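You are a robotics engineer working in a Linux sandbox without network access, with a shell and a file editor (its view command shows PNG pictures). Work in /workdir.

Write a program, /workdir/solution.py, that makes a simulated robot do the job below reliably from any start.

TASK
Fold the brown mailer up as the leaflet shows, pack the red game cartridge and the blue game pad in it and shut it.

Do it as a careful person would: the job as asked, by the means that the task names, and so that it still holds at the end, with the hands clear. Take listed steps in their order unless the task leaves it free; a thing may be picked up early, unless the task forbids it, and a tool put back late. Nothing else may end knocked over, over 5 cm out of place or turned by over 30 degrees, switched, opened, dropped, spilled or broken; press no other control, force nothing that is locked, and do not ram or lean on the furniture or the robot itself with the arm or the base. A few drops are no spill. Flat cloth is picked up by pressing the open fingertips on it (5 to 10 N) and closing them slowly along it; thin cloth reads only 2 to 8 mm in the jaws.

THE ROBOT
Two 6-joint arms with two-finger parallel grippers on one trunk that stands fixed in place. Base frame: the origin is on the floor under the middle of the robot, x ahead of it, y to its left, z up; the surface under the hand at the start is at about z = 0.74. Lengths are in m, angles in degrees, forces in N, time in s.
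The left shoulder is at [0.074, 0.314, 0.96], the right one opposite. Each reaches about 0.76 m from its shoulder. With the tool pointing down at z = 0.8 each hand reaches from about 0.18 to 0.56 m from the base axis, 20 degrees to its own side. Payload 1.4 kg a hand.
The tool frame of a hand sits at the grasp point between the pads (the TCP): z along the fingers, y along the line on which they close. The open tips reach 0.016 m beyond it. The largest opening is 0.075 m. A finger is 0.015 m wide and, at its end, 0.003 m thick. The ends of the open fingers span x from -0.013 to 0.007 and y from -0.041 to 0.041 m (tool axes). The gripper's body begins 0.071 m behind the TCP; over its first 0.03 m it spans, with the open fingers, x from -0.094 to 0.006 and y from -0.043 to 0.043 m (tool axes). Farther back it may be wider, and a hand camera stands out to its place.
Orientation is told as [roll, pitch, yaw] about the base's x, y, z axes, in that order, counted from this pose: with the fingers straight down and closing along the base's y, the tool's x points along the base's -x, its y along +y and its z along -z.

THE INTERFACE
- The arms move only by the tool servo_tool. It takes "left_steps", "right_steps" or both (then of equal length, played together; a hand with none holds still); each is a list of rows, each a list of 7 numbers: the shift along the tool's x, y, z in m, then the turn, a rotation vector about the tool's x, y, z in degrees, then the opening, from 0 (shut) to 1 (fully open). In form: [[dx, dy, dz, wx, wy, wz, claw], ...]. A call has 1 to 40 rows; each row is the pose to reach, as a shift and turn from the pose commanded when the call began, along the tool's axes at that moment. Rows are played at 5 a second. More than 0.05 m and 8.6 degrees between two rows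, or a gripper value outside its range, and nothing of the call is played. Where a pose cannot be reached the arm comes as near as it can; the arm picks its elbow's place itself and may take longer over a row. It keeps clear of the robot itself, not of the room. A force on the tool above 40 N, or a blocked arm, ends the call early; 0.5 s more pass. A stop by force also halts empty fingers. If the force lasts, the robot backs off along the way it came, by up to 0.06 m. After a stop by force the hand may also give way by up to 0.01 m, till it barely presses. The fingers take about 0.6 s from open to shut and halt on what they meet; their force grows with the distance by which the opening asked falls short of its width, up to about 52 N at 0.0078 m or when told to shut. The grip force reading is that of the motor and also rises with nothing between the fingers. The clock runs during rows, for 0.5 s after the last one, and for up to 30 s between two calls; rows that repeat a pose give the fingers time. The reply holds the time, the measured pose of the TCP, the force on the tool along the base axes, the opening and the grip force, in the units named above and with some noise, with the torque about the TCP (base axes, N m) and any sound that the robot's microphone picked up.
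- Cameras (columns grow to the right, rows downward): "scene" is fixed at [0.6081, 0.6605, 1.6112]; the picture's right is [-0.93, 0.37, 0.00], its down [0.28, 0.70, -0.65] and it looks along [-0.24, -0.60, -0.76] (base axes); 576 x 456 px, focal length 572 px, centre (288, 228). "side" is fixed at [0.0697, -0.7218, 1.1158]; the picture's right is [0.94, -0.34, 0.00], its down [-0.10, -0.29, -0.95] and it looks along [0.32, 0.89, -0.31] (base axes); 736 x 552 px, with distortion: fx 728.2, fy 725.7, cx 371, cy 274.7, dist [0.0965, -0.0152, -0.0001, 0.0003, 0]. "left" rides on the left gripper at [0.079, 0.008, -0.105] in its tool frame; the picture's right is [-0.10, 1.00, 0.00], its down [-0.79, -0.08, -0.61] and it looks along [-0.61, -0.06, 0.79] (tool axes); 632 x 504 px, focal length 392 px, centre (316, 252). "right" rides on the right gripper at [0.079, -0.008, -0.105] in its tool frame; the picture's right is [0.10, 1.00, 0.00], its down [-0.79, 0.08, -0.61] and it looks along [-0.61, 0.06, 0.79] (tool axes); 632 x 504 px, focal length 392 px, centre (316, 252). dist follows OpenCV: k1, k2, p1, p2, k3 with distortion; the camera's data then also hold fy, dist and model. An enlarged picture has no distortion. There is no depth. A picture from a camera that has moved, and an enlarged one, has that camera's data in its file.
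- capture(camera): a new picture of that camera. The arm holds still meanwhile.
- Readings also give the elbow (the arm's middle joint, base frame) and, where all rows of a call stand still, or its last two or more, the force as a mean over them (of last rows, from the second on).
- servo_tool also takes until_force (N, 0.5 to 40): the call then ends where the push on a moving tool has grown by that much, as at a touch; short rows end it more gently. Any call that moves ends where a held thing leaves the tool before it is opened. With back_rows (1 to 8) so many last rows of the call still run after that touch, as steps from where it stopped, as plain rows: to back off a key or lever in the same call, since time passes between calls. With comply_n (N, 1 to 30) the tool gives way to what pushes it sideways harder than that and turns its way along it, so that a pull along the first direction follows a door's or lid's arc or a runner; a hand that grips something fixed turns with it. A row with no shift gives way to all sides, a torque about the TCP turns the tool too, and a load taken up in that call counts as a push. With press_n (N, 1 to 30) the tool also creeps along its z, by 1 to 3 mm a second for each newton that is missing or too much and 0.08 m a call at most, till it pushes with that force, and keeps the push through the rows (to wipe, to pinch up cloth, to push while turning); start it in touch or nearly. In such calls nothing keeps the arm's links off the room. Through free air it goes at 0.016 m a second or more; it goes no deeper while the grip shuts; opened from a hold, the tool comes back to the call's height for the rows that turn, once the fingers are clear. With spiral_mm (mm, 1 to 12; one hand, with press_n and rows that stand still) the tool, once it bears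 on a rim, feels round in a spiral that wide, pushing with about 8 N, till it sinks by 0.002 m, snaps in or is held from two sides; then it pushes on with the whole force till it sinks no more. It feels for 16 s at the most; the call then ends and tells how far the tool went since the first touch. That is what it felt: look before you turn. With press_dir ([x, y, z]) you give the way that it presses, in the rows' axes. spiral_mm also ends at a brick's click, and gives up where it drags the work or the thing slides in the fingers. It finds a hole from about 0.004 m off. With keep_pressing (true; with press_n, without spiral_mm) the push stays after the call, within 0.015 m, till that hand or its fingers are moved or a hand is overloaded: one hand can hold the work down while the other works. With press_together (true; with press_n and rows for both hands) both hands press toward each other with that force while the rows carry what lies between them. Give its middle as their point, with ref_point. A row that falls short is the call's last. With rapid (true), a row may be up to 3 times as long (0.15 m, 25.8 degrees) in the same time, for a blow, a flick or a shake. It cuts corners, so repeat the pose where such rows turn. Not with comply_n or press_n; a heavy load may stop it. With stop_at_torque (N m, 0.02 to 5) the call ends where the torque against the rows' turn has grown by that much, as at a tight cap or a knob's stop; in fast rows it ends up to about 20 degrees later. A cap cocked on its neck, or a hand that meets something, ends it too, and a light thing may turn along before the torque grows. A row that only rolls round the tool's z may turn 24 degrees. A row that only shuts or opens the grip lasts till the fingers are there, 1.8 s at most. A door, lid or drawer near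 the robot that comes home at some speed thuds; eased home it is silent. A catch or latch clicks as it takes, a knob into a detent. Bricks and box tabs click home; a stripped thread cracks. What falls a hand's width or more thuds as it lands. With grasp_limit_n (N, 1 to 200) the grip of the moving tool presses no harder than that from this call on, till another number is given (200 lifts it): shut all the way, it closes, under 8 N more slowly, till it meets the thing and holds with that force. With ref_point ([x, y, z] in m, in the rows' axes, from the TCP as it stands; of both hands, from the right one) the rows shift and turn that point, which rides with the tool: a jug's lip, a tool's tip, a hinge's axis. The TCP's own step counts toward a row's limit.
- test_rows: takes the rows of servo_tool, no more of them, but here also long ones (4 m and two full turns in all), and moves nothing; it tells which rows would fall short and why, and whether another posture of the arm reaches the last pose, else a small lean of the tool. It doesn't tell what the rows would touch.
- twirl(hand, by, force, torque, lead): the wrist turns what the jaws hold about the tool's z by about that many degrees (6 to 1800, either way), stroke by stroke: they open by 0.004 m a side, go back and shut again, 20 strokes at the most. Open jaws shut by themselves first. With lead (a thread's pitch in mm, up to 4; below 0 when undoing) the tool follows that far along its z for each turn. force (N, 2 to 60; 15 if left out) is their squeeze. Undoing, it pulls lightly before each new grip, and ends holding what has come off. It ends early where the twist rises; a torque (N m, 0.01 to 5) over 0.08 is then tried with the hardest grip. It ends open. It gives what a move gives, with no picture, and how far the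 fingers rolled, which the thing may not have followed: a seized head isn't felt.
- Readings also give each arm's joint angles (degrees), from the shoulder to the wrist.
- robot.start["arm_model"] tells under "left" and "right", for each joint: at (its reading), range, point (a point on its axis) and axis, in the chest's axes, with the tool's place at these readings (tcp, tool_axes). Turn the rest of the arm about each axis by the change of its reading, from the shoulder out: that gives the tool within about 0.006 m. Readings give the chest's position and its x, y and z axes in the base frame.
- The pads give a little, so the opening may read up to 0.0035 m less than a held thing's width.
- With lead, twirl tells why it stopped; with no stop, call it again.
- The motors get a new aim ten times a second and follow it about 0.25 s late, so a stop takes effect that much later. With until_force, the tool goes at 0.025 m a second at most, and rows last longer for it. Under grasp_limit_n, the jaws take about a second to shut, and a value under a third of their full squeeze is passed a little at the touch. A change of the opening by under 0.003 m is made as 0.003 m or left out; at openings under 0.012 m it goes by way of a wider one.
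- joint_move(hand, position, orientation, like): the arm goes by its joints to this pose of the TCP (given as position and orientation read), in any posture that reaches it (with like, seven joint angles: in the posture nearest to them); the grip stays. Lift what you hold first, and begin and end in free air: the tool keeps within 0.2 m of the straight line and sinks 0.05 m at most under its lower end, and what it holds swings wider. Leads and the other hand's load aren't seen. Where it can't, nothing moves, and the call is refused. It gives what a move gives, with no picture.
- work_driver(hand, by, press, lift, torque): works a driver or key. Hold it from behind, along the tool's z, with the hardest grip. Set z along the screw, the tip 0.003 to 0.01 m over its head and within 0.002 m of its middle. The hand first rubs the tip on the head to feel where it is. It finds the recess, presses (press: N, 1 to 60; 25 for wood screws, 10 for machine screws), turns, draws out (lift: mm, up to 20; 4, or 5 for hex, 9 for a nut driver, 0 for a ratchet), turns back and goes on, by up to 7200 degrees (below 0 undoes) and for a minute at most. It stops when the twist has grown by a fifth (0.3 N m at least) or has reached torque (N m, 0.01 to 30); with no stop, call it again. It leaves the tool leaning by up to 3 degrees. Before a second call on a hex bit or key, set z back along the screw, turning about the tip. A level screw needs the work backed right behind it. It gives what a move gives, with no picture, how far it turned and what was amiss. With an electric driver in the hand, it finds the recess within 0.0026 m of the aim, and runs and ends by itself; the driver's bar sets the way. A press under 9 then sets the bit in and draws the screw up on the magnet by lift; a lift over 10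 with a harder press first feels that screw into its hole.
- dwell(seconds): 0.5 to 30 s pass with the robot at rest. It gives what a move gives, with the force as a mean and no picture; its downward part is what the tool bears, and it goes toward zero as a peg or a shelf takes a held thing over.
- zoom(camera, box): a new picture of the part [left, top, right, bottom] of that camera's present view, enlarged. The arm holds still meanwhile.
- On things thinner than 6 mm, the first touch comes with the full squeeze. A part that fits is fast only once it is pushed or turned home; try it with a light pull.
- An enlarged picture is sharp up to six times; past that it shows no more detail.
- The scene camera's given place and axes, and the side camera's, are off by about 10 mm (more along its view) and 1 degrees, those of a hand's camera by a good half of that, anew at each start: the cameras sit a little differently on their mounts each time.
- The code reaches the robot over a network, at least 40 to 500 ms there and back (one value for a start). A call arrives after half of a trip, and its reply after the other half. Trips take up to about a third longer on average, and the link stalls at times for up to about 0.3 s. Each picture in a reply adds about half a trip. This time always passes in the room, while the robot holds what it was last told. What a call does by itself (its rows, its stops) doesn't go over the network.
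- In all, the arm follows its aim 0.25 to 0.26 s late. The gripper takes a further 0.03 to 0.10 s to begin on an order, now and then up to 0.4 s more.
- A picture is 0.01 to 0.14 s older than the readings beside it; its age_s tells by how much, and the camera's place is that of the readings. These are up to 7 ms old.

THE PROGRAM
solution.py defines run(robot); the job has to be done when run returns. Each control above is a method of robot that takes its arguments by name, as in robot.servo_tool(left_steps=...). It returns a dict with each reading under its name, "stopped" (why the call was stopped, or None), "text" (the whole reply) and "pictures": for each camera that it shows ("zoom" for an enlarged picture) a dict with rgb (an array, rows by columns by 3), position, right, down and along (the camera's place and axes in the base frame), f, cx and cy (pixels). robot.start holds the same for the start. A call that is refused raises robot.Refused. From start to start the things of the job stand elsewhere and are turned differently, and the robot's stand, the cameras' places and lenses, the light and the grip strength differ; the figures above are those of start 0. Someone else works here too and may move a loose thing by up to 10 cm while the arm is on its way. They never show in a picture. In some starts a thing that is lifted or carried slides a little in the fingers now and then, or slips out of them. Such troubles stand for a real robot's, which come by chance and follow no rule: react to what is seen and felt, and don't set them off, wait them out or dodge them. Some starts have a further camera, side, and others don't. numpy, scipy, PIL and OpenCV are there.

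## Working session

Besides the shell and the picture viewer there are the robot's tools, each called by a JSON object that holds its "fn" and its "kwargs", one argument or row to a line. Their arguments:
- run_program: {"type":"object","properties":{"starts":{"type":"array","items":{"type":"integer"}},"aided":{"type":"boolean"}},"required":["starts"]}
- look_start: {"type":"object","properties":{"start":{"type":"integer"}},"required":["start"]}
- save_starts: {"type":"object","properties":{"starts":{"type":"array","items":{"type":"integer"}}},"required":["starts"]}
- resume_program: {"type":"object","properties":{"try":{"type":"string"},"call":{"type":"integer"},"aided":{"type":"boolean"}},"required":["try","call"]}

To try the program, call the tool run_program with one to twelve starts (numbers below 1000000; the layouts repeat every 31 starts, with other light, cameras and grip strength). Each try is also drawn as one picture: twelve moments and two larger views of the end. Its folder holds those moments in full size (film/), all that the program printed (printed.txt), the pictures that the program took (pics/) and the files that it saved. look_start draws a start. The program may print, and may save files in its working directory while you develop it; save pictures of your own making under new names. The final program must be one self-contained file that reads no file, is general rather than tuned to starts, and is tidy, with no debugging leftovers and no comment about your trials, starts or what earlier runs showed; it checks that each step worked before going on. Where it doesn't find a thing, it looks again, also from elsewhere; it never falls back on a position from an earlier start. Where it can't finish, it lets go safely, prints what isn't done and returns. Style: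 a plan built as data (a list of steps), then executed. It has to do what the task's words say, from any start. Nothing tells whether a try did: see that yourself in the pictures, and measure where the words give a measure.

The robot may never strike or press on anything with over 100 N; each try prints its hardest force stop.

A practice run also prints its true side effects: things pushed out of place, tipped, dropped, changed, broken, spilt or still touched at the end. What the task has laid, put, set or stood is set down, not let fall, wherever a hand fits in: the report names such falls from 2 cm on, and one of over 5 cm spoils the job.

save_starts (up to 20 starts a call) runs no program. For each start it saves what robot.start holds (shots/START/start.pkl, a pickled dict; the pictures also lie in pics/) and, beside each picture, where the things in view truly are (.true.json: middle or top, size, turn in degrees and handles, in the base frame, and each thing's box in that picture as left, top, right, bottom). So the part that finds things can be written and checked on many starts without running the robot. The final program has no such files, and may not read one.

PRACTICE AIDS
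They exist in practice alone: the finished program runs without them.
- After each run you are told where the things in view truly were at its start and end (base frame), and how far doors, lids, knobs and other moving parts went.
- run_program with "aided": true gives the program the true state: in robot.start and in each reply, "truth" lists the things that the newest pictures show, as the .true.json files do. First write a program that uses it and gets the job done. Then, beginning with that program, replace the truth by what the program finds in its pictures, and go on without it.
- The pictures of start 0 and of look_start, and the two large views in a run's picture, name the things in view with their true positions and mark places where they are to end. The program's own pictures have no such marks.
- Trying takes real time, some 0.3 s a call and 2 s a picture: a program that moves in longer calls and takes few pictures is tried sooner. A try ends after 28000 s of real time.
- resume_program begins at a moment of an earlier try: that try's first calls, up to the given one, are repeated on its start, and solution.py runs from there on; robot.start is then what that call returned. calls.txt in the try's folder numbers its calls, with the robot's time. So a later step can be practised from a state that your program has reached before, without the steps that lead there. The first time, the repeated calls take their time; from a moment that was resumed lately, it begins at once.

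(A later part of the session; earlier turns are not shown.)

{"fn": "run_program", "kwargs": {
  "starts": [83,84,86,87,88,90,91,96,98,103,112,113],
  "aided": true
}}

```text
start 83: the program ran to its end; ended at 412 s after 219 calls; force stops 0; side effects: none; picture: runs/059_start83/film.png
truly, at the start (base frame, m): brown mailer middle [0.489, -0.01, 0.741], turned 168.0 degrees; red game cartridge middle [0.323, 0.312, 0.748], turned 149.0 degrees; brown mailer inside top [0.488, -0.014, 0.743], turned 168.0 degrees; blue game pad middle [0.477, -0.34, 0.748], turned -41.0 degrees; brown mailer right lid wing middle [0.366, -0.142, 0.741], turned to 0.0 degrees (shut 90.0, open 0.0); brown mailer right back ear middle [0.374, -0.064, 0.741], turned to 0.0 degrees (shut 90.0, open 0.0); brown mailer right wall top middle [0.348, 0.02, 0.741], turned to -0.0 degrees (shut 90.0, open 0.0); brown mailer right inner wall middle [0.317, 0.027, 0.741], turned to -0.0 degrees (shut 90.0, open 0.0); brown mailer right outer wall middle [0.379, 0.014, 0.741], turned to -0.0 degrees (shut 90.0, open 0.0); brown mailer lid middle [0.457, -0.161, 0.741], turned to -0.0 degrees (shut 90.0, open 0.0); brown mailer back wall middle [0.473, -0.086, 0.741], turned to -0.0 degrees (shut 90.0, open 0.0); brown mailer right front ear middle [0.406, 0.086, 0.741], turned to -0.0 degrees (shut 90.0, open 0.0); brown mailer tuck flap middle [0.442, -0.232, 0.741], turned to -0.0 degrees (shut 90.0, open 0.0); brown mailer left lid wing middle [0.548, -0.18, 0.741], turned to 0.0 degrees (shut 90.0, open 0.0); brown mailer front wall middle [0.505, 0.066, 0.741], turned to 0.0 degrees (shut 90.0, open 0.0); brown mailer left back ear middle [0.572, -0.106, 0.741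], turned to 0.0 degrees (shut 90.0, open 0.0)
truly, at the end (base frame, m): brown mailer middle [0.359, 0.016, 0.742], turned -176.0 degrees; red game cartridge middle [0.34, 0.353, 0.748], turned 123.0 degrees; brown mailer inside top [0.36, 0.012, 0.743], turned -176.0 degrees; blue game pad middle [0.457, -0.354, 0.748], turned -87.0 degrees; brown mailer front wall middle [0.354, 0.094, 0.742], turned to 0.0 degrees (shut 90.0, open 0.0); brown mailer right front ear middle [0.253, 0.085, 0.742], turned to 0.0 degrees (shut 90.0, open 0.0); brown mailer left front ear middle [0.455, 0.1, 0.742], turned to 0.1 degrees (shut 90.0, open 0.0); brown mailer right outer wall middle [0.247, 0.008, 0.742], turned to 0.1 degrees (shut 90.0, open 0.0); brown mailer right wall top middle [0.215, 0.006, 0.742], turned to -0.0 degrees (shut 90.0, open 0.0); brown mailer tuck flap middle [0.376, -0.206, 0.755], turned to 32.4 degrees (shut 90.0, open 0.0); brown mailer left outer wall middle [0.471, 0.025, 0.742], turned to 0.4 degrees (shut 90.0, open 0.0); brown mailer right inner wall middle [0.183, 0.003, 0.742], turned to -0.0 degrees (shut 90.0, open 0.0); brown mailer left wall top middle [0.504, 0.027, 0.742], turned to -0.0 degrees (shut 90.0, open 0.0); brown mailer back wall middle [0.365, -0.062, 0.742], turned to 0.1 degrees (shut 90.0, open 0.0); brown mailer right back ear middle [0.264, -0.067, 0.742], turned to 0.3 degrees (shut 90.0, open 0.0); brown mailer right lid wing middle [0.278, -0.145, 0.742], turned to 0.3 degrees (shut 90.0, open 0.0)
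truly, parts that move: brown mailer right lid wing turns from 90 (shut) to 0 (open) degrees: 0 at the start, 0 to 0.3 on the way, 0.3 at the end; brown mailer right back ear turns from 90 (shut) to 0 (open) degrees: 0 at the start, 0 to 0.3 on the way, 0.3 at the end; brown mailer right wall top turns from 90 (shut) to 0 (open) degrees: -0 at the start, -0 to -0 on the way, -0 at the end; brown mailer right inner wall turns from 90 (shut) to 0 (open) degrees: -0 at the start, -0 to -0 on the way, -0 at the end; brown mailer right outer wall turns from 90 (shut) to 0 (open) degrees: -0 at the start, -0 to 0.1 on the way, 0.1 at the end; brown mailer lid turns from 90 (shut) to 0 (open) degrees: -0 at the start, -0.1 to 0.6 on the way, -0 at the end; brown mailer back wall turns from 90 (shut) to 0 (open) degrees: -0 at the start, -0.1 to 0.1 on the way, 0.1 at the end; brown mailer right front ear turns from 90 (shut) to 0 (open) degrees: -0 at the start, -0 to -0 on the way, 0 at the end
FAILED raise the front wall: Trouble('the front stands at 0 degrees') 5

start 84: the program ran to its end; ended at 1065 s after 516 calls; force stops 0; side effects: none; picture: runs/059_start84/film.png
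truly, at the start (base frame, m): brown mailer middle [0.398, 0.05, 0.741], turned -93.0 degrees; red game cartridge middle [0.503, 0.331, 0.748], turned -53.0 degrees; brown mailer inside top [0.402, 0.05, 0.743], turned -93.0 degrees; blue game pad middle [0.554, -0.202, 0.748], turned 39.0 degrees; folded yellow t-shirt middle [0.586, 0.775, 0.771], turned -89.0 degrees; folded yellow t-shirt middle [0.578, 0.767, 0.75], turned -91.0 degrees; brown mailer left inner wall middle [0.408, 0.226, 0.741], turned to -0.0 degrees (shut 90.0, open 0.0); brown mailer right inner wall middle [0.387, -0.126, 0.741], turned to -0.0 degrees (shut 90.0, open 0.0); purple motor driver middle [0.548, -0.81, 0.751], turned -81.0 degrees; brown mailer left wall top middle [0.406, 0.195, 0.741], turned to -0.0 degrees (shut 90.0, open 0.0); brown mailer right wall top middle [0.389, -0.095, 0.741], turned to -0.0 degrees (shut 90.0, open 0.0)
truly, at the end (base frame, m): brown mailer middle [0.387, 0.003, 0.741], turned -86.0 degrees; red game cartridge middle [0.398, -0.006, 0.751], turned -177.0 degrees; brown mailer inside top [0.391, 0.003, 0.743], turned -86.0 degrees; blue game pad middle [0.386, 0.004, 0.767], turned -175.0 degrees; brown mailer left wall top middle [0.382, 0.083, 0.8], turned to 89.4 degrees (shut 90.0, open 0.0); brown mailer left front ear middle [0.354, 0.081, 0.769], turned to 89.4 degrees (shut 90.0, open 0.0); brown mailer left outer wall middle [0.381, 0.086, 0.771], turned to 89.5 degrees (shut 90.0, open 0.0); brown mailer right wall top middle [0.393, -0.077, 0.799], turned to 91.3 degrees (shut 90.0, open 0.0); brown mailer left inner wall middle [0.382, 0.079, 0.771], turned to 89.9 degrees (shut 90.0, open 0.0); brown mailer right front ear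 middle [0.365, -0.079, 0.769], turned to 89.4 degrees (shut 90.0, open 0.0); brown mailer left lid wing middle [0.384, 0.073, 0.776], turned to 93.4 degrees (shut 90.0, open 0.0); brown mailer left back ear middle [0.409, 0.085, 0.769], turned to 89.4 degrees (shut 90.0, open 0.0); brown mailer right outer wall middle [0.394, -0.081, 0.771], turned to 89.5 degrees (shut 90.0, open 0.0); brown mailer right inner wall middle [0.393, -0.073, 0.771], turned to 88.0 degrees (shut 90.0, open 0.0); brown mailer right lid wing middle [0.394, -0.067, 0.776], turned to 94.2 degrees (shut 90.0, open 0.0); brown mailer right back ear middle [0.42, -0.075, 0.769], turned to 89.4 degrees (shut 90.0, open 0.0)
truly, parts that move: brown mailer left inner wall turns from 90 (shut) to 0 (open) degrees: -0 at the start, -0 to 110.2 on the way, 89.9 at the end; brown mailer right inner wall turns from 90 (shut) to 0 (open) degrees: -0 at the start, -0 to 109 on the way, 88 at the end; brown mailer left wall top turns from 90 (shut) to 0 (open) degrees: -0 at the start, -0 to 98.8 on the way, 89.4 at the end; brown mailer right wall top turns from 90 (shut) to 0 (open) degrees: -0 at the start, -0 to 99.2 on the way, 91.3 at the end; brown mailer left front ear turns from 90 (shut) to 0 (open) degrees: -0 at the start, -49.1 to 151 on the way, 89.4 at the end; brown mailer left outer wall turns from 90 (shut) to 0 (open) degrees: -0 at the start, -0 to 90 on the way, 89.5 at the end; brown mailer left back ear turns from 90 (shut) to 0 (open) degrees: 0 at the start, -11.5 to 144.6 on the way, 89.4 at the end; brown mailer front wall turns from 90 (shut) to 0 (open) degrees: 0 at the start, 0 to 153.8 on the way, 89.1 at the end
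ok 22

start 86: the program ran to its end; ended at 1086 s after 521 calls; force stops 0; side effects: none; picture: runs/059_start86/film.png
truly, at the start (base frame, m): brown mailer middle [0.494, -0.056, 0.741], turned 158.0 degrees; red game cartridge middle [0.493, 0.166, 0.748], turned -5.0 degrees; brown mailer inside top [0.493, -0.06, 0.743], turned 158.0 degrees; blue game pad middle [0.48, -0.432, 0.748], turned -122.0 degrees; brown mailer tuck flap middle [0.409, -0.267, 0.741], turned to -0.0 degrees (shut 90.0, open 0.0); folded yellow t-shirt middle [0.636, 0.625, 0.771], turned -89.0 degrees; folded yellow t-shirt middle [0.628, 0.616, 0.75], turned -91.0 degrees; brown mailer right front ear middle [0.429, 0.053, 0.741], turned to -0.0 degrees (shut 90.0, open 0.0)
truly, at the end (base frame, m): brown mailer middle [0.398, -0.004, 0.741], turned -87.0 degrees; red game cartridge middle [0.408, -0.011, 0.751], turned 3.0 degrees; brown mailer inside top [0.402, -0.004, 0.743], turned -87.0 degrees; blue game pad middle [0.399, -0.003, 0.767], turned 4.0 degrees; brown mailer left wall top middle [0.394, 0.076, 0.8], turned to 88.2 degrees (shut 90.0, open 0.0); brown mailer right wall top middle [0.402, -0.085, 0.799], turned to 92.6 degrees (shut 90.0, open 0.0); brown mailer left front ear middle [0.366, 0.074, 0.769], turned to 89.4 degrees (shut 90.0, open 0.0); brown mailer right front ear middle [0.374, -0.086, 0.769], turned to 89.4 degrees (shut 90.0, open 0.0); brown mailer left outer wall middle [0.394, 0.079, 0.771], turned to 89.5 degrees (shut 90.0, open 0.0); brown mailer right outer wall middle [0.402, -0.088, 0.771], turned to 89.5 degrees (shut 90.0, open 0.0); brown mailer left inner wall middle [0.394, 0.072, 0.772],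 turned to 91.1 degrees (shut 90.0, open 0.0); brown mailer left lid wing middle [0.396, 0.065, 0.776], turned to 96.9 degrees (shut 90.0, open 0.0); brown mailer right inner wall middle [0.402, -0.081, 0.771], turned to 86.7 degrees (shut 90.0, open 0.0); brown mailer left back ear middle [0.421, 0.077, 0.769], turned to 89.4 degrees (shut 90.0, open 0.0); brown mailer right lid wing middle [0.403, -0.075, 0.776], turned to 93.5 degrees (shut 90.0, open 0.0); brown mailer right back ear middle [0.429, -0.083, 0.769], turned to 89.4 degrees (shut 90.0, open 0.0)
truly, parts that move: brown mailer tuck flap turns from 90 (shut) to 0 (open) degrees: -0 at the start, -0 to 128.2 on the way, 88.1 at the end; brown mailer right front ear turns from 90 (shut) to 0 (open) degrees: -0 at the start, -46.3 to 150.8 on the way, 89.4 at the end; brown mailer right inner wall turns from 90 (shut) to 0 (open) degrees: -0 at the start, -0 to 108.6 on the way, 86.7 at the end; brown mailer right wall top turns from 90 (shut) to 0 (open) degrees: -0 at the start, -0 to 99.2 on the way, 92.6 at the end; brown mailer right outer wall turns from 90 (shut) to 0 (open) degrees: -0 at the start, -0.4 to 90.4 on the way, 89.5 at the end; brown mailer front wall turns from 90 (shut) to 0 (open) degrees: 0 at the start, -0.8 to 153.1 on the way, 89.1 at the end; brown mailer right lid wing turns from 90 (shut) to 0 (open) degrees: 0 at the start, 0 to 159 on the way, 93.5 at the end; brown mailer lid turns from 90 (shut) to 0 (open) degrees: -0 at the start, -6.6 to 91.5 on the way, 91.5 at the end
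ok 22

start 87: the program ran to its end; ended at 1003 s after 477 calls; force stops 0; side effects: none; picture: runs/059_start87/film.png
truly, at the start (base frame, m): brown mailer middle [0.378, -0.053, 0.741], turned -82.0 degrees; red game cartridge middle [0.439, 0.27, 0.748], turned 57.0 degrees; brown mailer inside top [0.382, -0.053, 0.743], turned -82.0 degrees; blue game pad middle [0.488, -0.339, 0.748], turned 93.0 degrees; brown mailer left front ear middle [0.289, 0.037, 0.741], turned to -0.0 degrees (shut 90.0, open 0.0); brown mailer left outer wall middle [0.363, 0.058, 0.741], turned to -0.0 degrees (shut 90.0, open 0.0); brown mailer left wall top middle [0.359, 0.091, 0.741], turned to -0.0 degrees (shut 90.0, open 0.0); brown mailer left inner wall middle [0.355, 0.122, 0.741], turned to -0.0 degrees (shut 90.0, open 0.0); brown mailer left back ear middle [0.44, 0.058, 0.741], turned to 0.0 degrees (shut 90.0, open 0.0); brown mailer front wall middle [0.301, -0.063, 0.741], turned to 0.0 degrees (shut 90.0, open 0.0); brown mailer back wall middle [0.456, -0.043, 0.741], turned to -0.0 degrees (shut 90.0, open 0.0); brown mailer left lid wing middle [0.519, 0.06, 0.741], turned to 0.0 degrees (shut 90.0, open 0.0); brown mailer right front ear middle [0.316, -0.164, 0.741], turned to -0.0 degrees (shut 90.0, open 0.0); brown mailer lid middle [0.531, -0.032, 0.741], turned to -0.0 degrees (shut 90.0, open 0.0); brown mailer right outer wall middle [0.393, -0.165, 0.741], turned to -0.0 degrees (shut 90.0, open 0.0); brown mailer right back ear middle [0.468, -0.143, 0.741], turned to 0.0 degrees (shut 90.0, open 0.0)
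truly, at the end (base frame, m): brown mailer middle [0.385, 0.011, 0.741], turned -83.0 degrees; red game cartridge middle [0.394, 0.006, 0.751], turned 7.0 degrees; brown mailer inside top [0.389, 0.011, 0.743], turned -83.0 degrees; blue game pad middle [0.384, 0.012, 0.767], turned -171.0 degrees; brown mailer left wall top middle [0.376, 0.09, 0.799], turned to 93.1 degrees (shut 90.0, open 0.0); brown mailer right wall top middle [0.394, -0.069, 0.8], turned to 89.2 degrees (shut 90.0, open 0.0); brown mailer right front ear middle [0.366, -0.072, 0.769], turned to 89.4 degrees (shut 90.0, open 0.0); brown mailer left front ear middle [0.348, 0.087, 0.769], turned to 89.4 degrees (shut 90.0, open 0.0); brown mailer left outer wall middle [0.375, 0.094, 0.771], turned to 89.5 degrees (shut 90.0, open 0.0); brown mailer right outer wall middle [0.395, -0.072, 0.771], turned to 89.5 degrees (shut 90.0, open 0.0); brown mailer left inner wall middle [0.376, 0.086, 0.771], turned to 86.1 degrees (shut 90.0, open 0.0); brown mailer right inner wall middle [0.394, -0.065, 0.771], turned to 90.1 degrees (shut 90.0, open 0.0); brown mailer left lid wing middle [0.378, 0.079, 0.776], turned to 99.1 degrees (shut 90.0, open 0.0); brown mailer right lid wing middle [0.394, -0.058, 0.776], turned to 98.7 degrees (shut 90.0, open 0.0); brown mailer left back ear middle [0.402, 0.093, 0.769], turned to 89.4 degrees (shut 90.0, open 0.0); brown mailer right back ear middle [0.421, -0.066, 0.769], turned to 89.4 degrees (shut 90.0, open 0.0)
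truly, parts that move: brown mailer left front ear turns from 90 (shut) to 0 (open) degrees: -0 at the start, -47.3 to 140.5 on the way, 89.4 at the end; brown mailer left outer wall turns from 90 (shut) to 0 (open) degrees: -0 at the start, -0 to 90.4 on the way, 89.5 at the end; brown mailer left wall top turns from 90 (shut) to 0 (open) degrees: -0 at the start, -0 to 99.3 on the way, 93.1 at the end; brown mailer left inner wall turns from 90 (shut) to 0 (open) degrees: -0 at the start, -0 to 105.1 on the way, 86.1 at the end; brown mailer left back ear turns from 90 (shut) to 0 (open) degrees: 0 at the start, -11.4 to 139.1 on the way, 89.4 at the end; brown mailer front wall turns from 90 (shut) to 0 (open) degrees: 0 at the start, 0 to 153.3 on the way, 89.1 at the end; brown mailer back wall turns from 90 (shut) to 0 (open) degrees: -0 at the start, -0.1 to 128.7 on the way, 91.3 at the end; brown mailer left lid wing turns from 90 (shut) to 0 (open) degrees: 0 at the start, -0.2 to 168.2 on the way, 99.1 at the end
ok 22

start 88: the program ran to its end; ended at 1058 s after 507 calls; force stops 0; side effects: none; picture: runs/059_start88/film.png
truly, at the start (base frame, m): brown mailer middle [0.461, 0.108, 0.741], turned -109.0 degrees; red game cartridge middle [0.409, 0.37, 0.748], turned -131.0 degrees; brown mailer inside top [0.465, 0.106, 0.743], turned -109.0 degrees; blue game pad middle [0.581, -0.12, 0.748], turned -34.0 degrees; brown mailer left front ear middle [0.422, 0.228, 0.741], turned to -0.0 degrees (shut 90.0, open 0.0); brown mailer front wall middle [0.388, 0.133, 0.741], turned to 0.0 degrees (shut 90.0, open 0.0); brown mailer left outer wall middle [0.498, 0.214, 0.741], turned to -0.0 degrees (shut 90.0, open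 0.0); brown mailer left wall top middle [0.509, 0.244, 0.741], turned to -0.0 degrees (shut 90.0, open 0.0); brown mailer right front ear middle [0.355, 0.038, 0.741], turned to -0.0 degrees (shut 90.0, open 0.0); brown mailer left inner wall middle [0.519, 0.274, 0.741], turned to -0.0 degrees (shut 90.0, open 0.0); brown mailer left back ear middle [0.567, 0.178, 0.741], turned to 0.0 degrees (shut 90.0, open 0.0); brown mailer right outer wall middle [0.423, 0.001, 0.741], turned to -0.0 degrees (shut 90.0, open 0.0); brown mailer back wall middle [0.534, 0.082, 0.741], turned to -0.0 degrees (shut 90.0, open 0.0); brown mailer right wall top middle [0.413, -0.029, 0.741], turned to -0.0 degrees (shut 90.0, open 0.0); brown mailer right inner wall middle [0.402, -0.059, 0.741], turned to -0.0 degrees (shut 90.0, open 0.0); brown mailer right back ear middle [0.499, -0.013, 0.741], turned to 0.0 degrees (shut 90.0, open 0.0)
truly, at the end (base frame, m): brown mailer middle [0.394, 0.008, 0.741], turned -88.0 degrees; red game cartridge middle [0.406, 0.003, 0.751], turned -178.0 degrees; brown mailer inside top [0.398, 0.008, 0.743], turned -88.0 degrees; blue game pad middle [0.392, 0.01, 0.767], turned 2.0 degrees; brown mailer left wall top middle [0.391, 0.088, 0.799], turned to 92.2 degrees (shut 90.0, open 0.0); brown mailer right wall top middle [0.396, -0.072, 0.799], turned to 92.4 degrees (shut 90.0, open 0.0); brown mailer left front ear middle [0.363, 0.087, 0.769], turned to 89.4 degrees (shut 90.0, open 0.0); brown mailer left outer wall middle [0.391, 0.092, 0.771], turned to 89.5 degrees (shut 90.0, open 0.0); brown mailer right front ear middle [0.368, -0.073, 0.769], turned to 89.4 degrees (shut 90.0, open 0.0); brown mailer right outer wall middle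 [0.397, -0.075, 0.771], turned to 89.5 degrees (shut 90.0, open 0.0); brown mailer left inner wall middle [0.392, 0.085, 0.771], turned to 87.1 degrees (shut 90.0, open 0.0); brown mailer left lid wing middle [0.393, 0.078, 0.776], turned to 96.7 degrees (shut 90.0, open 0.0); brown mailer right inner wall middle [0.396, -0.068, 0.771], turned to 86.9 degrees (shut 90.0, open 0.0); brown mailer left back ear middle [0.419, 0.089, 0.769], turned to 89.4 degrees (shut 90.0, open 0.0); brown mailer right lid wing middle [0.397, -0.061, 0.776], turned to 96.9 degrees (shut 90.0, open 0.0); brown mailer right back ear middle [0.424, -0.071, 0.769], turned to 89.4 degrees (shut 90.0, open 0.0)
truly, parts that move: brown mailer left front ear turns from 90 (shut) to 0 (open) degrees: -0 at the start, -47.9 to 150.3 on the way, 89.4 at the end; brown mailer front wall turns from 90 (shut) to 0 (open) degrees: 0 at the start, 0 to 153.5 on the way, 89.1 at the end; brown mailer left outer wall turns from 90 (shut) to 0 (open) degrees: -0 at the start, -0 to 90.4 on the way, 89.5 at the end; brown mailer left wall top turns from 90 (shut) to 0 (open) degrees: -0 at the start, -0 to 99.3 on the way, 92.2 at the end; brown mailer right front ear turns from 90 (shut) to 0 (open) degrees: -0 at the start, -47.9 to 149 on the way, 89.4 at the end; brown mailer left inner wall turns from 90 (shut) to 0 (open) degrees: -0 at the start, -0 to 110.8 on the way, 87.1 at the end; brown mailer left back ear turns from 90 (shut) to 0 (open) degrees: 0 at the start, -9.9 to 139.9 on the way, 89.4 at the end; brown mailer right outer wall turns from 90 (shut) to 0 (open) degrees: -0 at the start, -0.1 to 90.4 on the way, 89.5 at the end
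ok 22

start 90: the program ran to its end; ended at 1142 s after 486 calls; force stops 0; side effects: none; picture: runs/059_start90/film.png
truly, at the start (base frame, m): brown mailer middle [0.452, -0.108, 0.741], turned -103.0 degrees; red game cartridge middle [0.474, 0.197, 0.748], turned -114.0 degrees; brown mailer inside top [0.456, -0.109, 0.743], turned -103.0 degrees; blue game pad middle [0.557, -0.334, 0.748], turned 75.0 degrees; brown mailer right inner wall middle [0.414, -0.28, 0.741], turned to -0.0 degrees (shut 90.0, open 0.0); brown mailer right wall top middle [0.421, -0.249, 0.741], turned to -0.0 degrees (shut 90.0, open 0.0); brown mailer right outer wall middle [0.428, -0.218, 0.741], turned to -0.0 degrees (shut 90.0, open 0.0); brown mailer right front ear middle [0.356, -0.19, 0.741], turned to -0.0 degrees (shut 90.0, open 0.0); folded yellow t-shirt middle [0.586, 0.675, 0.771], turned -89.0 degrees; folded yellow t-shirt middle [0.578, 0.667, 0.75], turned -91.0 degrees
truly, at the end (base frame, m): brown mailer middle [0.39, 0.007, 0.741], turned -86.0 degrees; red game cartridge middle [0.401, -0.002, 0.751], turned -176.0 degrees; brown mailer inside top [0.394, 0.007, 0.743], turned -86.0 degrees; blue game pad middle [0.388, 0.007, 0.767], turned -175.0 degrees; brown mailer left wall top middle [0.384, 0.087, 0.8], turned to 88.0 degrees (shut 90.0, open 0.0); brown mailer left front ear middle [0.356, 0.084, 0.769], turned to 89.4 degrees (shut 90.0, open 0.0); brown mailer right wall top middle [0.396, -0.073, 0.8], turned to 90.2 degrees (shut 90.0, open 0.0); brown mailer left outer wall middle [0.384, 0.09, 0.771], turned to 89.5 degrees (shut 90.0, open 0.0); brown mailer right front ear middle [0.368, -0.075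, 0.769], turned to 89.4 degrees (shut 90.0, open 0.0); brown mailer left inner wall middle [0.384, 0.083, 0.772], turned to 91.2 degrees (shut 90.0, open 0.0); brown mailer left lid wing middle [0.386, 0.076, 0.776], turned to 96.1 degrees (shut 90.0, open 0.0); brown mailer right outer wall middle [0.396, -0.077, 0.771], turned to 89.5 degrees (shut 90.0, open 0.0); brown mailer left back ear middle [0.411, 0.089, 0.769], turned to 89.4 degrees (shut 90.0, open 0.0); brown mailer right inner wall middle [0.396, -0.07, 0.771], turned to 89.0 degrees (shut 90.0, open 0.0); brown mailer right lid wing middle [0.397, -0.063, 0.776], turned to 94.4 degrees (shut 90.0, open 0.0); brown mailer right back ear middle [0.423, -0.071, 0.769], turned to 89.4 degrees (shut 90.0, open 0.0)
truly, parts that move: brown mailer right inner wall turns from 90 (shut) to 0 (open) degrees: -0 at the start, -0 to 104.2 on the way, 89 at the end; brown mailer right wall top turns from 90 (shut) to 0 (open) degrees: -0 at the start, -0 to 99.3 on the way, 90.2 at the end; brown mailer right outer wall turns from 90 (shut) to 0 (open) degrees: -0 at the start, -14.8 to 90.4 on the way, 89.5 at the end; brown mailer right front ear turns from 90 (shut) to 0 (open) degrees: -0 at the start, -46 to 148.2 on the way, 89.4 at the end; brown mailer left inner wall turns from 90 (shut) to 0 (open) degrees: -0 at the start, -0 to 113 on the way, 91.2 at the end; brown mailer left front ear turns from 90 (shut) to 0 (open) degrees: -0 at the start, -46 to 146 on the way, 89.4 at the end; brown mailer left wall top turns from 90 (shut) to 0 (open) degrees: -0 at the start, -0 to 99.2 on the way, 88 at the end; brown mailer left outer wall turns from 90 (shut) to 0 (open) degrees: -0 at the start, -0 to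 90.4 on the way, 89.5 at the end
ok 22

start 91: the program ran to its end; ended at 1239 s after 490 calls; force stops 0; side effects: none; picture: runs/059_start91/film.png
truly, at the start (base frame, m): brown mailer middle [0.303, -0.084, 0.741], turned -71.0 degrees; red game cartridge middle [0.361, 0.136, 0.748], turned -60.0 degrees; brown mailer inside top [0.306, -0.083, 0.743], turned -71.0 degrees; blue game pad middle [0.432, -0.29, 0.748], turned 118.0 degrees; brown mailer right inner wall middle [0.361, -0.251, 0.741], turned to -0.0 degrees (shut 90.0, open 0.0); brown mailer right wall top middle [0.351, -0.221, 0.741], turned to -0.0 degrees (shut 90.0, open 0.0); brown mailer right outer wall middle [0.34, -0.191, 0.741], turned to -0.0 degrees (shut 90.0, open 0.0); brown mailer right back ear middle [0.408, -0.155, 0.741], turned to 0.0 degrees (shut 90.0, open 0.0); brown mailer right front ear middle [0.264, -0.205, 0.741], turned to -0.0 degrees (shut 90.0, open 0.0); brown mailer right lid wing middle [0.479, -0.121, 0.741], turned to 0.0 degrees (shut 90.0, open 0.0); brown mailer back wall middle [0.376, -0.059, 0.741], turned to -0.0 degrees (shut 90.0, open 0.0); brown mailer front wall middle [0.229, -0.11, 0.741], turned to 0.0 degrees (shut 90.0, open 0.0); brown mailer lid middle [0.448, -0.033, 0.741], turned to -0.0 degrees (shut 90.0, open 0.0); brown mailer tuck flap middle [0.517, -0.009, 0.741], turned to -0.0 degrees (shut 90.0, open 0.0); leaflet middle [0.693, -0.132, 0.873], turned -101.0 degrees; folded yellow t-shirt middle [0.486, 0.675, 0.771], turned -89.0 degrees
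truly, at the end (base frame, m): brown mailer middle [0.391, 0.009, 0.741], turned -87.0 degrees; red game cartridge middle [0.402, 0.0, 0.751], turned -177.0 degrees; brown mailer inside top [0.395, 0.009, 0.743], turned -87.0 degrees; blue game pad middle [0.39, 0.009, 0.767], turned -175.0 degrees; brown mailer left wall top middle [0.386, 0.089, 0.8], turned to 90.4 degrees (shut 90.0, open 0.0); brown mailer right wall top middle [0.395, -0.071, 0.8], turned to 87.5 degrees (shut 90.0, open 0.0); brown mailer right front ear middle [0.367, -0.073, 0.769], turned to 89.4 degrees (shut 90.0, open 0.0); brown mailer left front ear middle [0.358, 0.087, 0.769], turned to 89.4 degrees (shut 90.0, open 0.0); brown mailer left outer wall middle [0.386, 0.092, 0.771], turned to 89.5 degrees (shut 90.0, open 0.0); brown mailer right outer wall middle [0.395, -0.075, 0.771], turned to 89.5 degrees (shut 90.0, open 0.0); brown mailer left inner wall middle [0.386, 0.085, 0.771], turned to 88.9 degrees (shut 90.0, open 0.0); brown mailer right inner wall middle [0.395, -0.068, 0.772], turned to 91.8 degrees (shut 90.0, open 0.0); brown mailer left lid wing middle [0.388, 0.078, 0.776], turned to 96.8 degrees (shut 90.0, open 0.0); brown mailer right lid wing middle [0.396, -0.061, 0.776], turned to 96.9 degrees (shut 90.0, open 0.0); brown mailer left back ear middle [0.413, 0.09, 0.769], turned to 89.4 degrees (shut 90.0, open 0.0); brown mailer right back ear middle [0.422, -0.07, 0.769], turned to 89.4 degrees (shut 90.0, open 0.0)
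truly, parts that move: brown mailer right inner wall turns from 90 (shut) to 0 (open) degrees: -0 at the start, -0.1 to 108.7 on the way, 91.8 at the end; brown mailer right wall top turns from 90 (shut) to 0 (open) degrees: -0 at the start, -0 to 99.3 on the way, 87.5 at the end; brown mailer right outer wall turns from 90 (shut) to 0 (open) degrees: -0 at the start, -0 to 90.4 on the way, 89.5 at the end; brown mailer right back ear turns from 90 (shut) to 0 (open) degrees: 0 at the start, 0 to 140.1 on the way, 89.4 at the end; brown mailer right front ear turns from 90 (shut) to 0 (open) degrees: -0 at the start, -47.5 to 148.6 on the way, 89.4 at the end; brown mailer right lid wing turns from 90 (shut) to 0 (open) degrees: 0 at the start, 0 to 164 on the way, 96.9 at the end; brown mailer back wall turns from 90 (shut) to 0 (open) degrees: -0 at the start, -0.1 to 128.8 on the way, 91.3 at the end; brown mailer front wall turns from 90 (shut) to 0 (open) degrees: 0 at the start, 0 to 153.4 on the way, 89.1 at the end
ok 22

start 96: the program ran to its end; ended at 1045 s after 499 calls; force stops 0; side effects: none; picture: runs/059_start96/film.png
truly, at the start (base frame, m): brown mailer middle [0.354, 0.16, 0.741], turned 25.0 degrees; red game cartridge middle [0.491, 0.365, 0.748], turned 108.0 degrees; brown mailer inside top [0.352, 0.164, 0.743], turned 25.0 degrees; blue game pad middle [0.388, -0.234, 0.748], turned -28.0 degrees; brown mailer left front ear middle [0.294, 0.049, 0.741], turned to -0.0 degrees (shut 90.0, open 0.0); brown mailer left wall top middle [0.223, 0.1, 0.741], turned to -0.0 degrees (shut 90.0, open 0.0); brown mailer left inner wall middle [0.194, 0.086, 0.741], turned to -0.0 degrees (shut 90.0, open 0.0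); brown mailer left outer wall middle [0.252, 0.113, 0.741], turned to -0.0 degrees (shut 90.0, open 0.0); brown mailer front wall middle [0.387, 0.09, 0.741], turned to 0.0 degrees (shut 90.0, open 0.0); brown mailer tuck flap middle [0.259, 0.367, 0.741], turned to -0.0 degrees (shut 90.0, open 0.0); brown mailer left back ear middle [0.23, 0.187, 0.741], turned to 0.0 degrees (shut 90.0, open 0.0); brown mailer back wall middle [0.321, 0.231, 0.741], turned to -0.0 degrees (shut 90.0, open 0.0); brown mailer lid middle [0.289, 0.301, 0.741], turned to -0.0 degrees (shut 90.0, open 0.0); brown mailer right front ear middle [0.478, 0.134, 0.741], turned to -0.0 degrees (shut 90.0, open 0.0); brown mailer right lid wing middle [0.374, 0.34, 0.741], turned to 0.0 degrees (shut 90.0, open 0.0); brown mailer left lid wing middle [0.205, 0.262, 0.741], turned to 0.0 degrees (shut 90.0, open 0.0)
truly, at the end (base frame, m): brown mailer middle [0.387, -0.002, 0.741], turned -89.0 degrees; red game cartridge middle [0.399, -0.006, 0.751], turned 1.0 degrees; brown mailer inside top [0.391, -0.002, 0.743], turned -89.0 degrees; blue game pad middle [0.39, 0.002, 0.767], turned 1.0 degrees; brown mailer left wall top middle [0.386, 0.079, 0.8], turned to 89.0 degrees (shut 90.0, open 0.0); brown mailer left front ear middle [0.358, 0.078, 0.769], turned to 89.4 degrees (shut 90.0, open 0.0); brown mailer right wall top middle [0.388, -0.082, 0.799], turned to 93.0 degrees (shut 90.0, open 0.0); brown mailer left outer wall middle [0.386, 0.082, 0.771], turned to 89.5 degrees (shut 90.0, open 0.0); brown mailer right front ear middle [0.36, -0.082, 0.769], turned to 89.4 degrees (shut 90.0, open 0.0); brown mailer left inner wall middle [0.386, 0.075, 0.771], turned to 90.3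 degrees (shut 90.0, open 0.0); brown mailer left lid wing middle [0.388, 0.068, 0.776], turned to 95.0 degrees (shut 90.0, open 0.0); brown mailer right outer wall middle [0.389, -0.085, 0.771], turned to 89.5 degrees (shut 90.0, open 0.0); brown mailer left back ear middle [0.414, 0.079, 0.769], turned to 89.4 degrees (shut 90.0, open 0.0); brown mailer right inner wall middle [0.388, -0.078, 0.771], turned to 86.3 degrees (shut 90.0, open 0.0); brown mailer right lid wing middle [0.39, -0.07, 0.776], turned to 99.1 degrees (shut 90.0, open 0.0); brown mailer right back ear middle [0.416, -0.081, 0.769], turned to 89.4 degrees (shut 90.0, open 0.0)
truly, parts that move: brown mailer left front ear turns from 90 (shut) to 0 (open) degrees: -0 at the start, -48.5 to 150.6 on the way, 89.4 at the end; brown mailer left wall top turns from 90 (shut) to 0 (open) degrees: -0 at the start, -0 to 99.1 on the way, 89 at the end; brown mailer left inner wall turns from 90 (shut) to 0 (open) degrees: -0 at the start, -0 to 110.2 on the way, 90.3 at the end; brown mailer left outer wall turns from 90 (shut) to 0 (open) degrees: -0 at the start, -0 to 90.4 on the way, 89.5 at the end; brown mailer front wall turns from 90 (shut) to 0 (open) degrees: 0 at the start, -0.1 to 153.7 on the way, 89.1 at the end; brown mailer tuck flap turns from 90 (shut) to 0 (open) degrees: -0 at the start, -0 to 116.4 on the way, 88.1 at the end; brown mailer left back ear turns from 90 (shut) to 0 (open) degrees: 0 at the start, -9.4 to 141.9 on the way, 89.4 at the end; brown mailer back wall turns from 90 (shut) to 0 (open) degrees: -0 at the start, -0.1 to 128.9 on the way, 91.3 at the end
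ok 22

start 98: the program ran to its end; ended at 1181 s after 533 calls; force stops 1, the hardest at 40 N; side effects: none; picture: runs/059_start98/film.png
truly, at the start (base frame, m): brown mailer middle [0.294, -0.028, 0.741], turned -103.0 degrees; red game cartridge middle [0.41, 0.248, 0.748], turned -61.0 degrees; brown mailer inside top [0.298, -0.029, 0.743], turned -103.0 degrees; blue game pad middle [0.48, -0.279, 0.748], turned -91.0 degrees; brown mailer left front ear middle [0.242, 0.088, 0.741], turned to -0.0 degrees (shut 90.0, open 0.0); brown mailer left outer wall middle [0.319, 0.082, 0.741], turned to -0.0 degrees (shut 90.0, open 0.0); brown mailer left wall top middle [0.327, 0.113, 0.741], turned to -0.0 degrees (shut 90.0, open 0.0); brown mailer front wall middle [0.219, -0.011, 0.741], turned to 0.0 degrees (shut 90.0, open 0.0); brown mailer left inner wall middle [0.334, 0.144, 0.741], turned to -0.0 degrees (shut 90.0, open 0.0); brown mailer left back ear middle [0.391, 0.054, 0.741], turned to 0.0 degrees (shut 90.0, open 0.0); brown mailer back wall middle [0.371, -0.045, 0.741], turned to -0.0 degrees (shut 90.0, open 0.0); brown mailer right front ear middle [0.197, -0.11, 0.741], turned to -0.0 degrees (shut 90.0, open 0.0); brown mailer right outer wall middle [0.269, -0.138, 0.741], turned to -0.0 degrees (shut 90.0, open 0.0); brown mailer left lid wing middle [0.466, 0.028, 0.741], turned to 0.0 degrees (shut 90.0, open 0.0); brown mailer lid middle [0.445, -0.062, 0.741], turned to -0.0 degrees (shut 90.0, open 0.0); brown mailer right back ear middle [0.346, -0.144, 0.741], turned to 0.0 degrees (shut 90.0, open 0.0)
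truly, at the end (base frame, m): brown mailer middle [0.4, 0.022, 0.741], turned -83.0 degrees; red game cartridge middle [0.411, 0.017, 0.751], turned -172.0 degrees; brown mailer inside top [0.404, 0.023, 0.743], turned -83.0 degrees; blue game pad middle [0.398, 0.024, 0.767], turned 9.0 degrees; brown mailer left wall top middle [0.389, 0.102, 0.799], turned to 92.9 degrees (shut 90.0, open 0.0); brown mailer right wall top middle [0.41, -0.057, 0.799], turned to 92.3 degrees (shut 90.0, open 0.0); brown mailer left front ear middle [0.362, 0.098, 0.769], turned to 89.4 degrees (shut 90.0, open 0.0); brown mailer right front ear middle [0.382, -0.061, 0.769], turned to 89.4 degrees (shut 90.0, open 0.0); brown mailer left outer wall middle [0.389, 0.105, 0.771], turned to 89.5 degrees (shut 90.0, open 0.0); brown mailer right outer wall middle [0.411, -0.061, 0.771], turned to 89.5 degrees (shut 90.0, open 0.0); brown mailer left inner wall middle [0.39, 0.098, 0.771], turned to 86.4 degrees (shut 90.0, open 0.0); brown mailer left lid wing middle [0.392, 0.091, 0.776], turned to 96.2 degrees (shut 90.0, open 0.0); brown mailer right inner wall middle [0.41, -0.054, 0.771], turned to 87.0 degrees (shut 90.0, open 0.0); brown mailer left back ear middle [0.416, 0.105, 0.769], turned to 89.4 degrees (shut 90.0, open 0.0); brown mailer right lid wing middle [0.41, -0.047, 0.776], turned to 95.1 degrees (shut 90.0, open 0.0); brown mailer right back ear middle [0.437, -0.054, 0.769], turned to 89.4 degrees (shut 90.0, open 0.0)
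truly, parts that move: brown mailer left front ear turns from 90 (shut) to 0 (open) degrees: -0 at the start, -46.8 to 147.6 on the way, 89.4 at the end; brown mailer left outer wall turns from 90 (shut) to 0 (open) degrees: -0 at the start, -0 to 90.4 on the way, 89.5 at the end; brown mailer left wall top turns from 90 (shut) to 0 (open) degrees: -0 at the start, -0 to 99.3 on the way, 92.9 at the end; brown mailer front wall turns from 90 (shut) to 0 (open) degrees: 0 at the start, 0 to 153.2 on the way, 89.1 at the end; brown mailer left inner wall turns from 90 (shut) to 0 (open) degrees: -0 at the start, -0 to 110.6 on the way, 86.4 at the end; brown mailer left back ear turns from 90 (shut) to 0 (open) degrees: 0 at the start, -9.3 to 145.7 on the way, 89.4 at the end; brown mailer back wall turns from 90 (shut) to 0 (open) degrees: -0 at the start, -0 to 129 on the way, 91.3 at the end; brown mailer right front ear turns from 90 (shut) to 0 (open) degrees: -0 at the start, -46.8 to 152.9 on the way, 89.4 at the end
ok 22

start 103: the program ran to its end; ended at 1165 s after 490 calls; force stops 0; side effects: none; picture: runs/059_start103/film.png
truly, at the start (base frame, m): brown mailer middle [0.366, 0.061, 0.741], turned -113.0 degrees; red game cartridge middle [0.536, 0.424, 0.748], turned -152.0 degrees; brown mailer inside top [0.37, 0.059, 0.743], turned -113.0 degrees; blue game pad middle [0.47, -0.206, 0.748], turned -80.0 degrees; brown mailer left front ear middle [0.335, 0.184, 0.741], turned to -0.0 degrees (shut 90.0, open 0.0); brown mailer left outer wall middle [0.41, 0.165, 0.741], turned to -0.0 degrees (shut 90.0, open 0.0); brown mailer left wall top middle [0.423, 0.194, 0.741], turned to -0.0 degrees (shut 90.0, open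 0.0); brown mailer left inner wall middle [0.435, 0.223, 0.741], turned to -0.0 degrees (shut 90.0, open 0.0); brown mailer front wall middle [0.295, 0.091, 0.741], turned to 0.0 degrees (shut 90.0, open 0.0); brown mailer left back ear middle [0.476, 0.124, 0.741], turned to 0.0 degrees (shut 90.0, open 0.0); brown mailer back wall middle [0.438, 0.03, 0.741], turned to -0.0 degrees (shut 90.0, open 0.0); brown mailer right front ear middle [0.256, -0.002, 0.741], turned to -0.0 degrees (shut 90.0, open 0.0); brown mailer left lid wing middle [0.545, 0.086, 0.741], turned to 0.0 degrees (shut 90.0, open 0.0); brown mailer right outer wall middle [0.322, -0.043, 0.741], turned to -0.0 degrees (shut 90.0, open 0.0); brown mailer lid middle [0.509, 0.001, 0.741], turned to -0.0 degrees (shut 90.0, open 0.0); brown mailer right back ear middle [0.397, -0.062, 0.741], turned to 0.0 degrees (shut 90.0, open 0.0)
truly, at the end (base frame, m): brown mailer middle [0.38, 0.017, 0.741], turned -94.0 degrees; red game cartridge middle [0.388, 0.007, 0.751], turned -179.0 degrees; brown mailer inside top [0.384, 0.017, 0.743], turned -94.0 degrees; blue game pad middle [0.379, 0.016, 0.767], turned -3.0 degrees; brown mailer left wall top middle [0.386, 0.097, 0.8], turned to 89.9 degrees (shut 90.0, open 0.0); brown mailer left front ear middle [0.357, 0.099, 0.769], turned to 89.4 degrees (shut 90.0, open 0.0); brown mailer left outer wall middle [0.386, 0.101, 0.771], turned to 89.5 degrees (shut 90.0, open 0.0); brown mailer right wall top middle [0.375, -0.063, 0.799], turned to 93.1 degrees (shut 90.0, open 0.0); brown mailer left inner wall middle [0.385, 0.093, 0.771], turned to 89.3 degrees (shut 90.0, open 0.0); brown mailer left lid wing middle [0.386, 0.086, 0.776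], turned to 96.8 degrees (shut 90.0, open 0.0); brown mailer right outer wall middle [0.374, -0.066, 0.771], turned to 89.5 degrees (shut 90.0, open 0.0); brown mailer right front ear middle [0.347, -0.061, 0.769], turned to 89.4 degrees (shut 90.0, open 0.0); brown mailer left back ear middle [0.413, 0.095, 0.769], turned to 89.4 degrees (shut 90.0, open 0.0); brown mailer right inner wall middle [0.375, -0.059, 0.771], turned to 86.2 degrees (shut 90.0, open 0.0); brown mailer right back ear middle [0.402, -0.065, 0.769], turned to 89.4 degrees (shut 90.0, open 0.0); brown mailer right lid wing middle [0.377, -0.052, 0.776], turned to 96.8 degrees (shut 90.0, open 0.0)
truly, parts that move: brown mailer left front ear turns from 90 (shut) to 0 (open) degrees: -0 at the start, -46.2 to 145.7 on the way, 89.4 at the end; brown mailer left outer wall turns from 90 (shut) to 0 (open) degrees: -0 at the start, -0 to 90.4 on the way, 89.5 at the end; brown mailer left wall top turns from 90 (shut) to 0 (open) degrees: -0 at the start, -0 to 99.2 on the way, 89.9 at the end; brown mailer left inner wall turns from 90 (shut) to 0 (open) degrees: -0 at the start, -0 to 109.1 on the way, 89.3 at the end; brown mailer front wall turns from 90 (shut) to 0 (open) degrees: 0 at the start, 0 to 153.1 on the way, 89.1 at the end; brown mailer left back ear turns from 90 (shut) to 0 (open) degrees: 0 at the start, -10.7 to 149.1 on the way, 89.4 at the end; brown mailer back wall turns from 90 (shut) to 0 (open) degrees: -0 at the start, -0.1 to 128.5 on the way, 91.3 at the end; brown mailer right front ear turns from 90 (shut) to 0 (open) degrees: -0 at the start, -46.2 to 150.5 on the way, 89.4 at the end
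ok 22

start 112: the program ran to its end; ended at 1312 s after 590 calls; force stops 0; side effects: none; picture: runs/059_start112/film.png
truly, at the start (base frame, m): brown mailer middle [0.414, -0.121, 0.741], turned 15.0 degrees; red game cartridge middle [0.396, 0.212, 0.748], turned -127.0 degrees; brown mailer inside top [0.413, -0.117, 0.743], turned 15.0 degrees; blue game pad middle [0.356, -0.405, 0.748], turned 168.0 degrees; brown mailer left lid wing middle [0.284, 0.005, 0.741], turned to 0.0 degrees (shut 90.0, open 0.0); brown mailer left front ear middle [0.336, -0.221, 0.741], turned to -0.0 degrees (shut 90.0, open 0.0); brown mailer left wall top middle [0.274, -0.158, 0.741], turned to -0.0 degrees (shut 90.0, open 0.0); brown mailer left outer wall middle [0.305, -0.15, 0.741], turned to -0.0 degrees (shut 90.0, open 0.0); brown mailer left inner wall middle [0.243, -0.166, 0.741], turned to -0.0 degrees (shut 90.0, open 0.0); brown mailer left back ear middle [0.296, -0.073, 0.741], turned to 0.0 degrees (shut 90.0, open 0.0); brown mailer lid middle [0.374, 0.029, 0.741], turned to -0.0 degrees (shut 90.0, open 0.0); brown mailer tuck flap middle [0.355, 0.099, 0.741], turned to -0.0 degrees (shut 90.0, open 0.0); brown mailer front wall middle [0.434, -0.196, 0.741], turned to 0.0 degrees (shut 90.0, open 0.0); brown mailer back wall middle [0.394, -0.045, 0.741], turned to -0.0 degrees (shut 90.0, open 0.0); brown mailer right lid wing middle [0.464, 0.052, 0.741], turned to 0.0 degrees (shut 90.0, open 0.0); brown mailer right back ear middle [0.492, -0.021, 0.741], turned to 0.0 degrees (shut 90.0, open 0.0)
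truly, at the end (base frame, m): brown mailer middle [0.372, 0.008, 0.741], turned -91.0 degrees; red game cartridge middle [0.386, 0.0, 0.751], turned 177.0 degrees; brown mailer inside top [0.376, 0.008, 0.743], turned -91.0 degrees; blue game pad middle [0.372, 0.011, 0.767], turned -1.0 degrees; brown mailer left wall top middle [0.374, 0.088, 0.8], turned to 85.8 degrees (shut 90.0, open 0.0); brown mailer left front ear middle [0.346, 0.089, 0.769], turned to 89.4 degrees (shut 90.0, open 0.0); brown mailer left outer wall middle [0.374, 0.092, 0.771], turned to 89.5 degrees (shut 90.0, open 0.0); brown mailer right wall top middle [0.37, -0.072, 0.799], turned to 93.4 degrees (shut 90.0, open 0.0); brown mailer left inner wall middle [0.374, 0.085, 0.772], turned to 93.5 degrees (shut 90.0, open 0.0); brown mailer left lid wing middle [0.375, 0.077, 0.776], turned to 98.6 degrees (shut 90.0, open 0.0); brown mailer right front ear middle [0.342, -0.071, 0.769], turned to 89.4 degrees (shut 90.0, open 0.0); brown mailer left back ear middle [0.401, 0.088, 0.769], turned to 89.4 degrees (shut 90.0, open 0.0); brown mailer right outer wall middle [0.37, -0.075, 0.771], turned to 89.5 degrees (shut 90.0, open 0.0); brown mailer right inner wall middle [0.371, -0.068, 0.771], turned to 85.8 degrees (shut 90.0, open 0.0); brown mailer right lid wing middle [0.372, -0.064, 0.776], turned to 89.0 degrees (shut 90.0, open 0.0); brown mailer right back ear middle [0.398, -0.073, 0.769], turned to 89.4 degrees (shut 90.0, open 0.0)
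truly, parts that move: brown mailer left lid wing turns from 90 (shut) to 0 (open) degrees: 0 at the start, 0 to 167.4 on the way, 98.6 at the end; brown mailer left front ear turns from 90 (shut) to 0 (open) degrees: -0 at the start, -46.4 to 146.6 on the way, 89.4 at the end; brown mailer left wall top turns from 90 (shut) to 0 (open) degrees: -0 at the start, -0.1 to 99.2 on the way, 85.8 at the end; brown mailer left outer wall turns from 90 (shut) to 0 (open) degrees: -0 at the start, -0 to 90.4 on the way, 89.5 at the end; brown mailer left inner wall turns from 90 (shut) to 0 (open) degrees: -0 at the start, -0 to 111.5 on the way, 93.5 at the end; brown mailer left back ear turns from 90 (shut) to 0 (open) degrees: 0 at the start, -10 to 147.8 on the way, 89.4 at the end; brown mailer lid turns from 90 (shut) to 0 (open) degrees: -0 at the start, -6.6 to 91.5 on the way, 91.5 at the end; brown mailer tuck flap turns from 90 (shut) to 0 (open) degrees: -0 at the start, -0 to 116.4 on the way, 88.1 at the end
ok 22

start 113: the program ran to its end; ended at 1330 s after 625 calls; force stops 0; side effects: none; picture: runs/059_start113/film.png
truly, at the start (base frame, m): brown mailer middle [0.368, 0.044, 0.741], turned 68.0 degrees; red game cartridge middle [0.555, 0.196, 0.748], turned -163.0 degrees; brown mailer inside top [0.365, 0.046, 0.743], turned 68.0 degrees; blue game pad middle [0.42, -0.369, 0.748], turned -49.0 degrees; brown mailer left inner wall middle [0.302, -0.119, 0.741], turned to -0.0 degrees (shut 90.0, open 0.0); brown mailer left wall top middle [0.314, -0.09, 0.741], turned to -0.0 degrees (shut 90.0, open 0.0); brown mailer left outer wall middle [0.326, -0.06, 0.741], turned to -0.0 degrees (shut 90.0, open 0.0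); brown mailer left front ear middle [0.401, -0.078, 0.741], turned to -0.0 degrees (shut 90.0, open 0.0); brown mailer left back ear middle [0.26, -0.021, 0.741], turned to 0.0 degrees (shut 90.0, open 0.0); brown mailer front wall middle [0.44, 0.015, 0.741], turned to 0.0 degrees (shut 90.0, open 0.0); brown mailer left lid wing middle [0.19, 0.016, 0.741], turned to 0.0 degrees (shut 90.0, open 0.0); brown mailer back wall middle [0.296, 0.074, 0.741], turned to -0.0 degrees (shut 90.0, open 0.0); folded yellow t-shirt middle [0.536, 0.725, 0.771], turned -89.0 degrees; folded yellow t-shirt middle [0.528, 0.717, 0.75], turned -91.0 degrees; brown mailer lid middle [0.225, 0.102, 0.741], turned to -0.0 degrees (shut 90.0, open 0.0); brown mailer right front ear middle [0.477, 0.11, 0.741], turned to -0.0 degrees (shut 90.0, open 0.0)
truly, at the end (base frame, m): brown mailer middle [0.395, 0.009, 0.741], turned -86.0 degrees; red game cartridge middle [0.407, 0.0, 0.751], turned -176.0 degrees; brown mailer inside top [0.399, 0.01, 0.743], turned -86.0 degrees; blue game pad middle [0.393, 0.01, 0.767], turned 6.0 degrees; brown mailer right wall top middle [0.401, -0.071, 0.8], turned to 88.2 degrees (shut 90.0, open 0.0); brown mailer left wall top middle [0.389, 0.089, 0.8], turned to 84.9 degrees (shut 90.0, open 0.0); brown mailer right front ear middle [0.373, -0.073, 0.769], turned to 89.4 degrees (shut 90.0, open 0.0); brown mailer right outer wall middle [0.401, -0.074, 0.771], turned to 89.5 degrees (shut 90.0, open 0.0); brown mailer left front ear middle [0.361, 0.087, 0.769], turned to 89.4 degrees (shut 90.0, open 0.0); brown mailer left outer wall middle [0.389, 0.093, 0.771], turned to 89.5 degrees (shut 90.0, open 0.0); brown mailer right inner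 wall middle [0.401, -0.067, 0.772], turned to 91.1 degrees (shut 90.0, open 0.0); brown mailer right lid wing middle [0.402, -0.06, 0.776], turned to 95.8 degrees (shut 90.0, open 0.0); brown mailer left inner wall middle [0.39, 0.085, 0.772], turned to 94.3 degrees (shut 90.0, open 0.0); brown mailer right back ear middle [0.428, -0.069, 0.769], turned to 89.4 degrees (shut 90.0, open 0.0); brown mailer left lid wing middle [0.391, 0.079, 0.776], turned to 96.6 degrees (shut 90.0, open 0.0); brown mailer left back ear middle [0.416, 0.091, 0.769], turned to 89.4 degrees (shut 90.0, open 0.0)
truly, parts that move: brown mailer left inner wall turns from 90 (shut) to 0 (open) degrees: -0 at the start, -0.1 to 109.2 on the way, 94.3 at the end; brown mailer left wall top turns from 90 (shut) to 0 (open) degrees: -0 at the start, -0 to 99.1 on the way, 84.9 at the end; brown mailer left outer wall turns from 90 (shut) to 0 (open) degrees: -0 at the start, -0 to 90.2 on the way, 89.5 at the end; brown mailer left front ear turns from 90 (shut) to 0 (open) degrees: -0 at the start, -46.6 to 144.3 on the way, 89.4 at the end; brown mailer left back ear turns from 90 (shut) to 0 (open) degrees: 0 at the start, -9.8 to 146 on the way, 89.4 at the end; brown mailer front wall turns from 90 (shut) to 0 (open) degrees: 0 at the start, 0 to 153.2 on the way, 89.1 at the end; brown mailer left lid wing turns from 90 (shut) to 0 (open) degrees: 0 at the start, 0 to 164.1 on the way, 96.6 at the end; brown mailer back wall turns from 90 (shut) to 0 (open) degrees: -0 at the start, -0.1 to 128 on the way, 91.3 at the end
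ok 22
```

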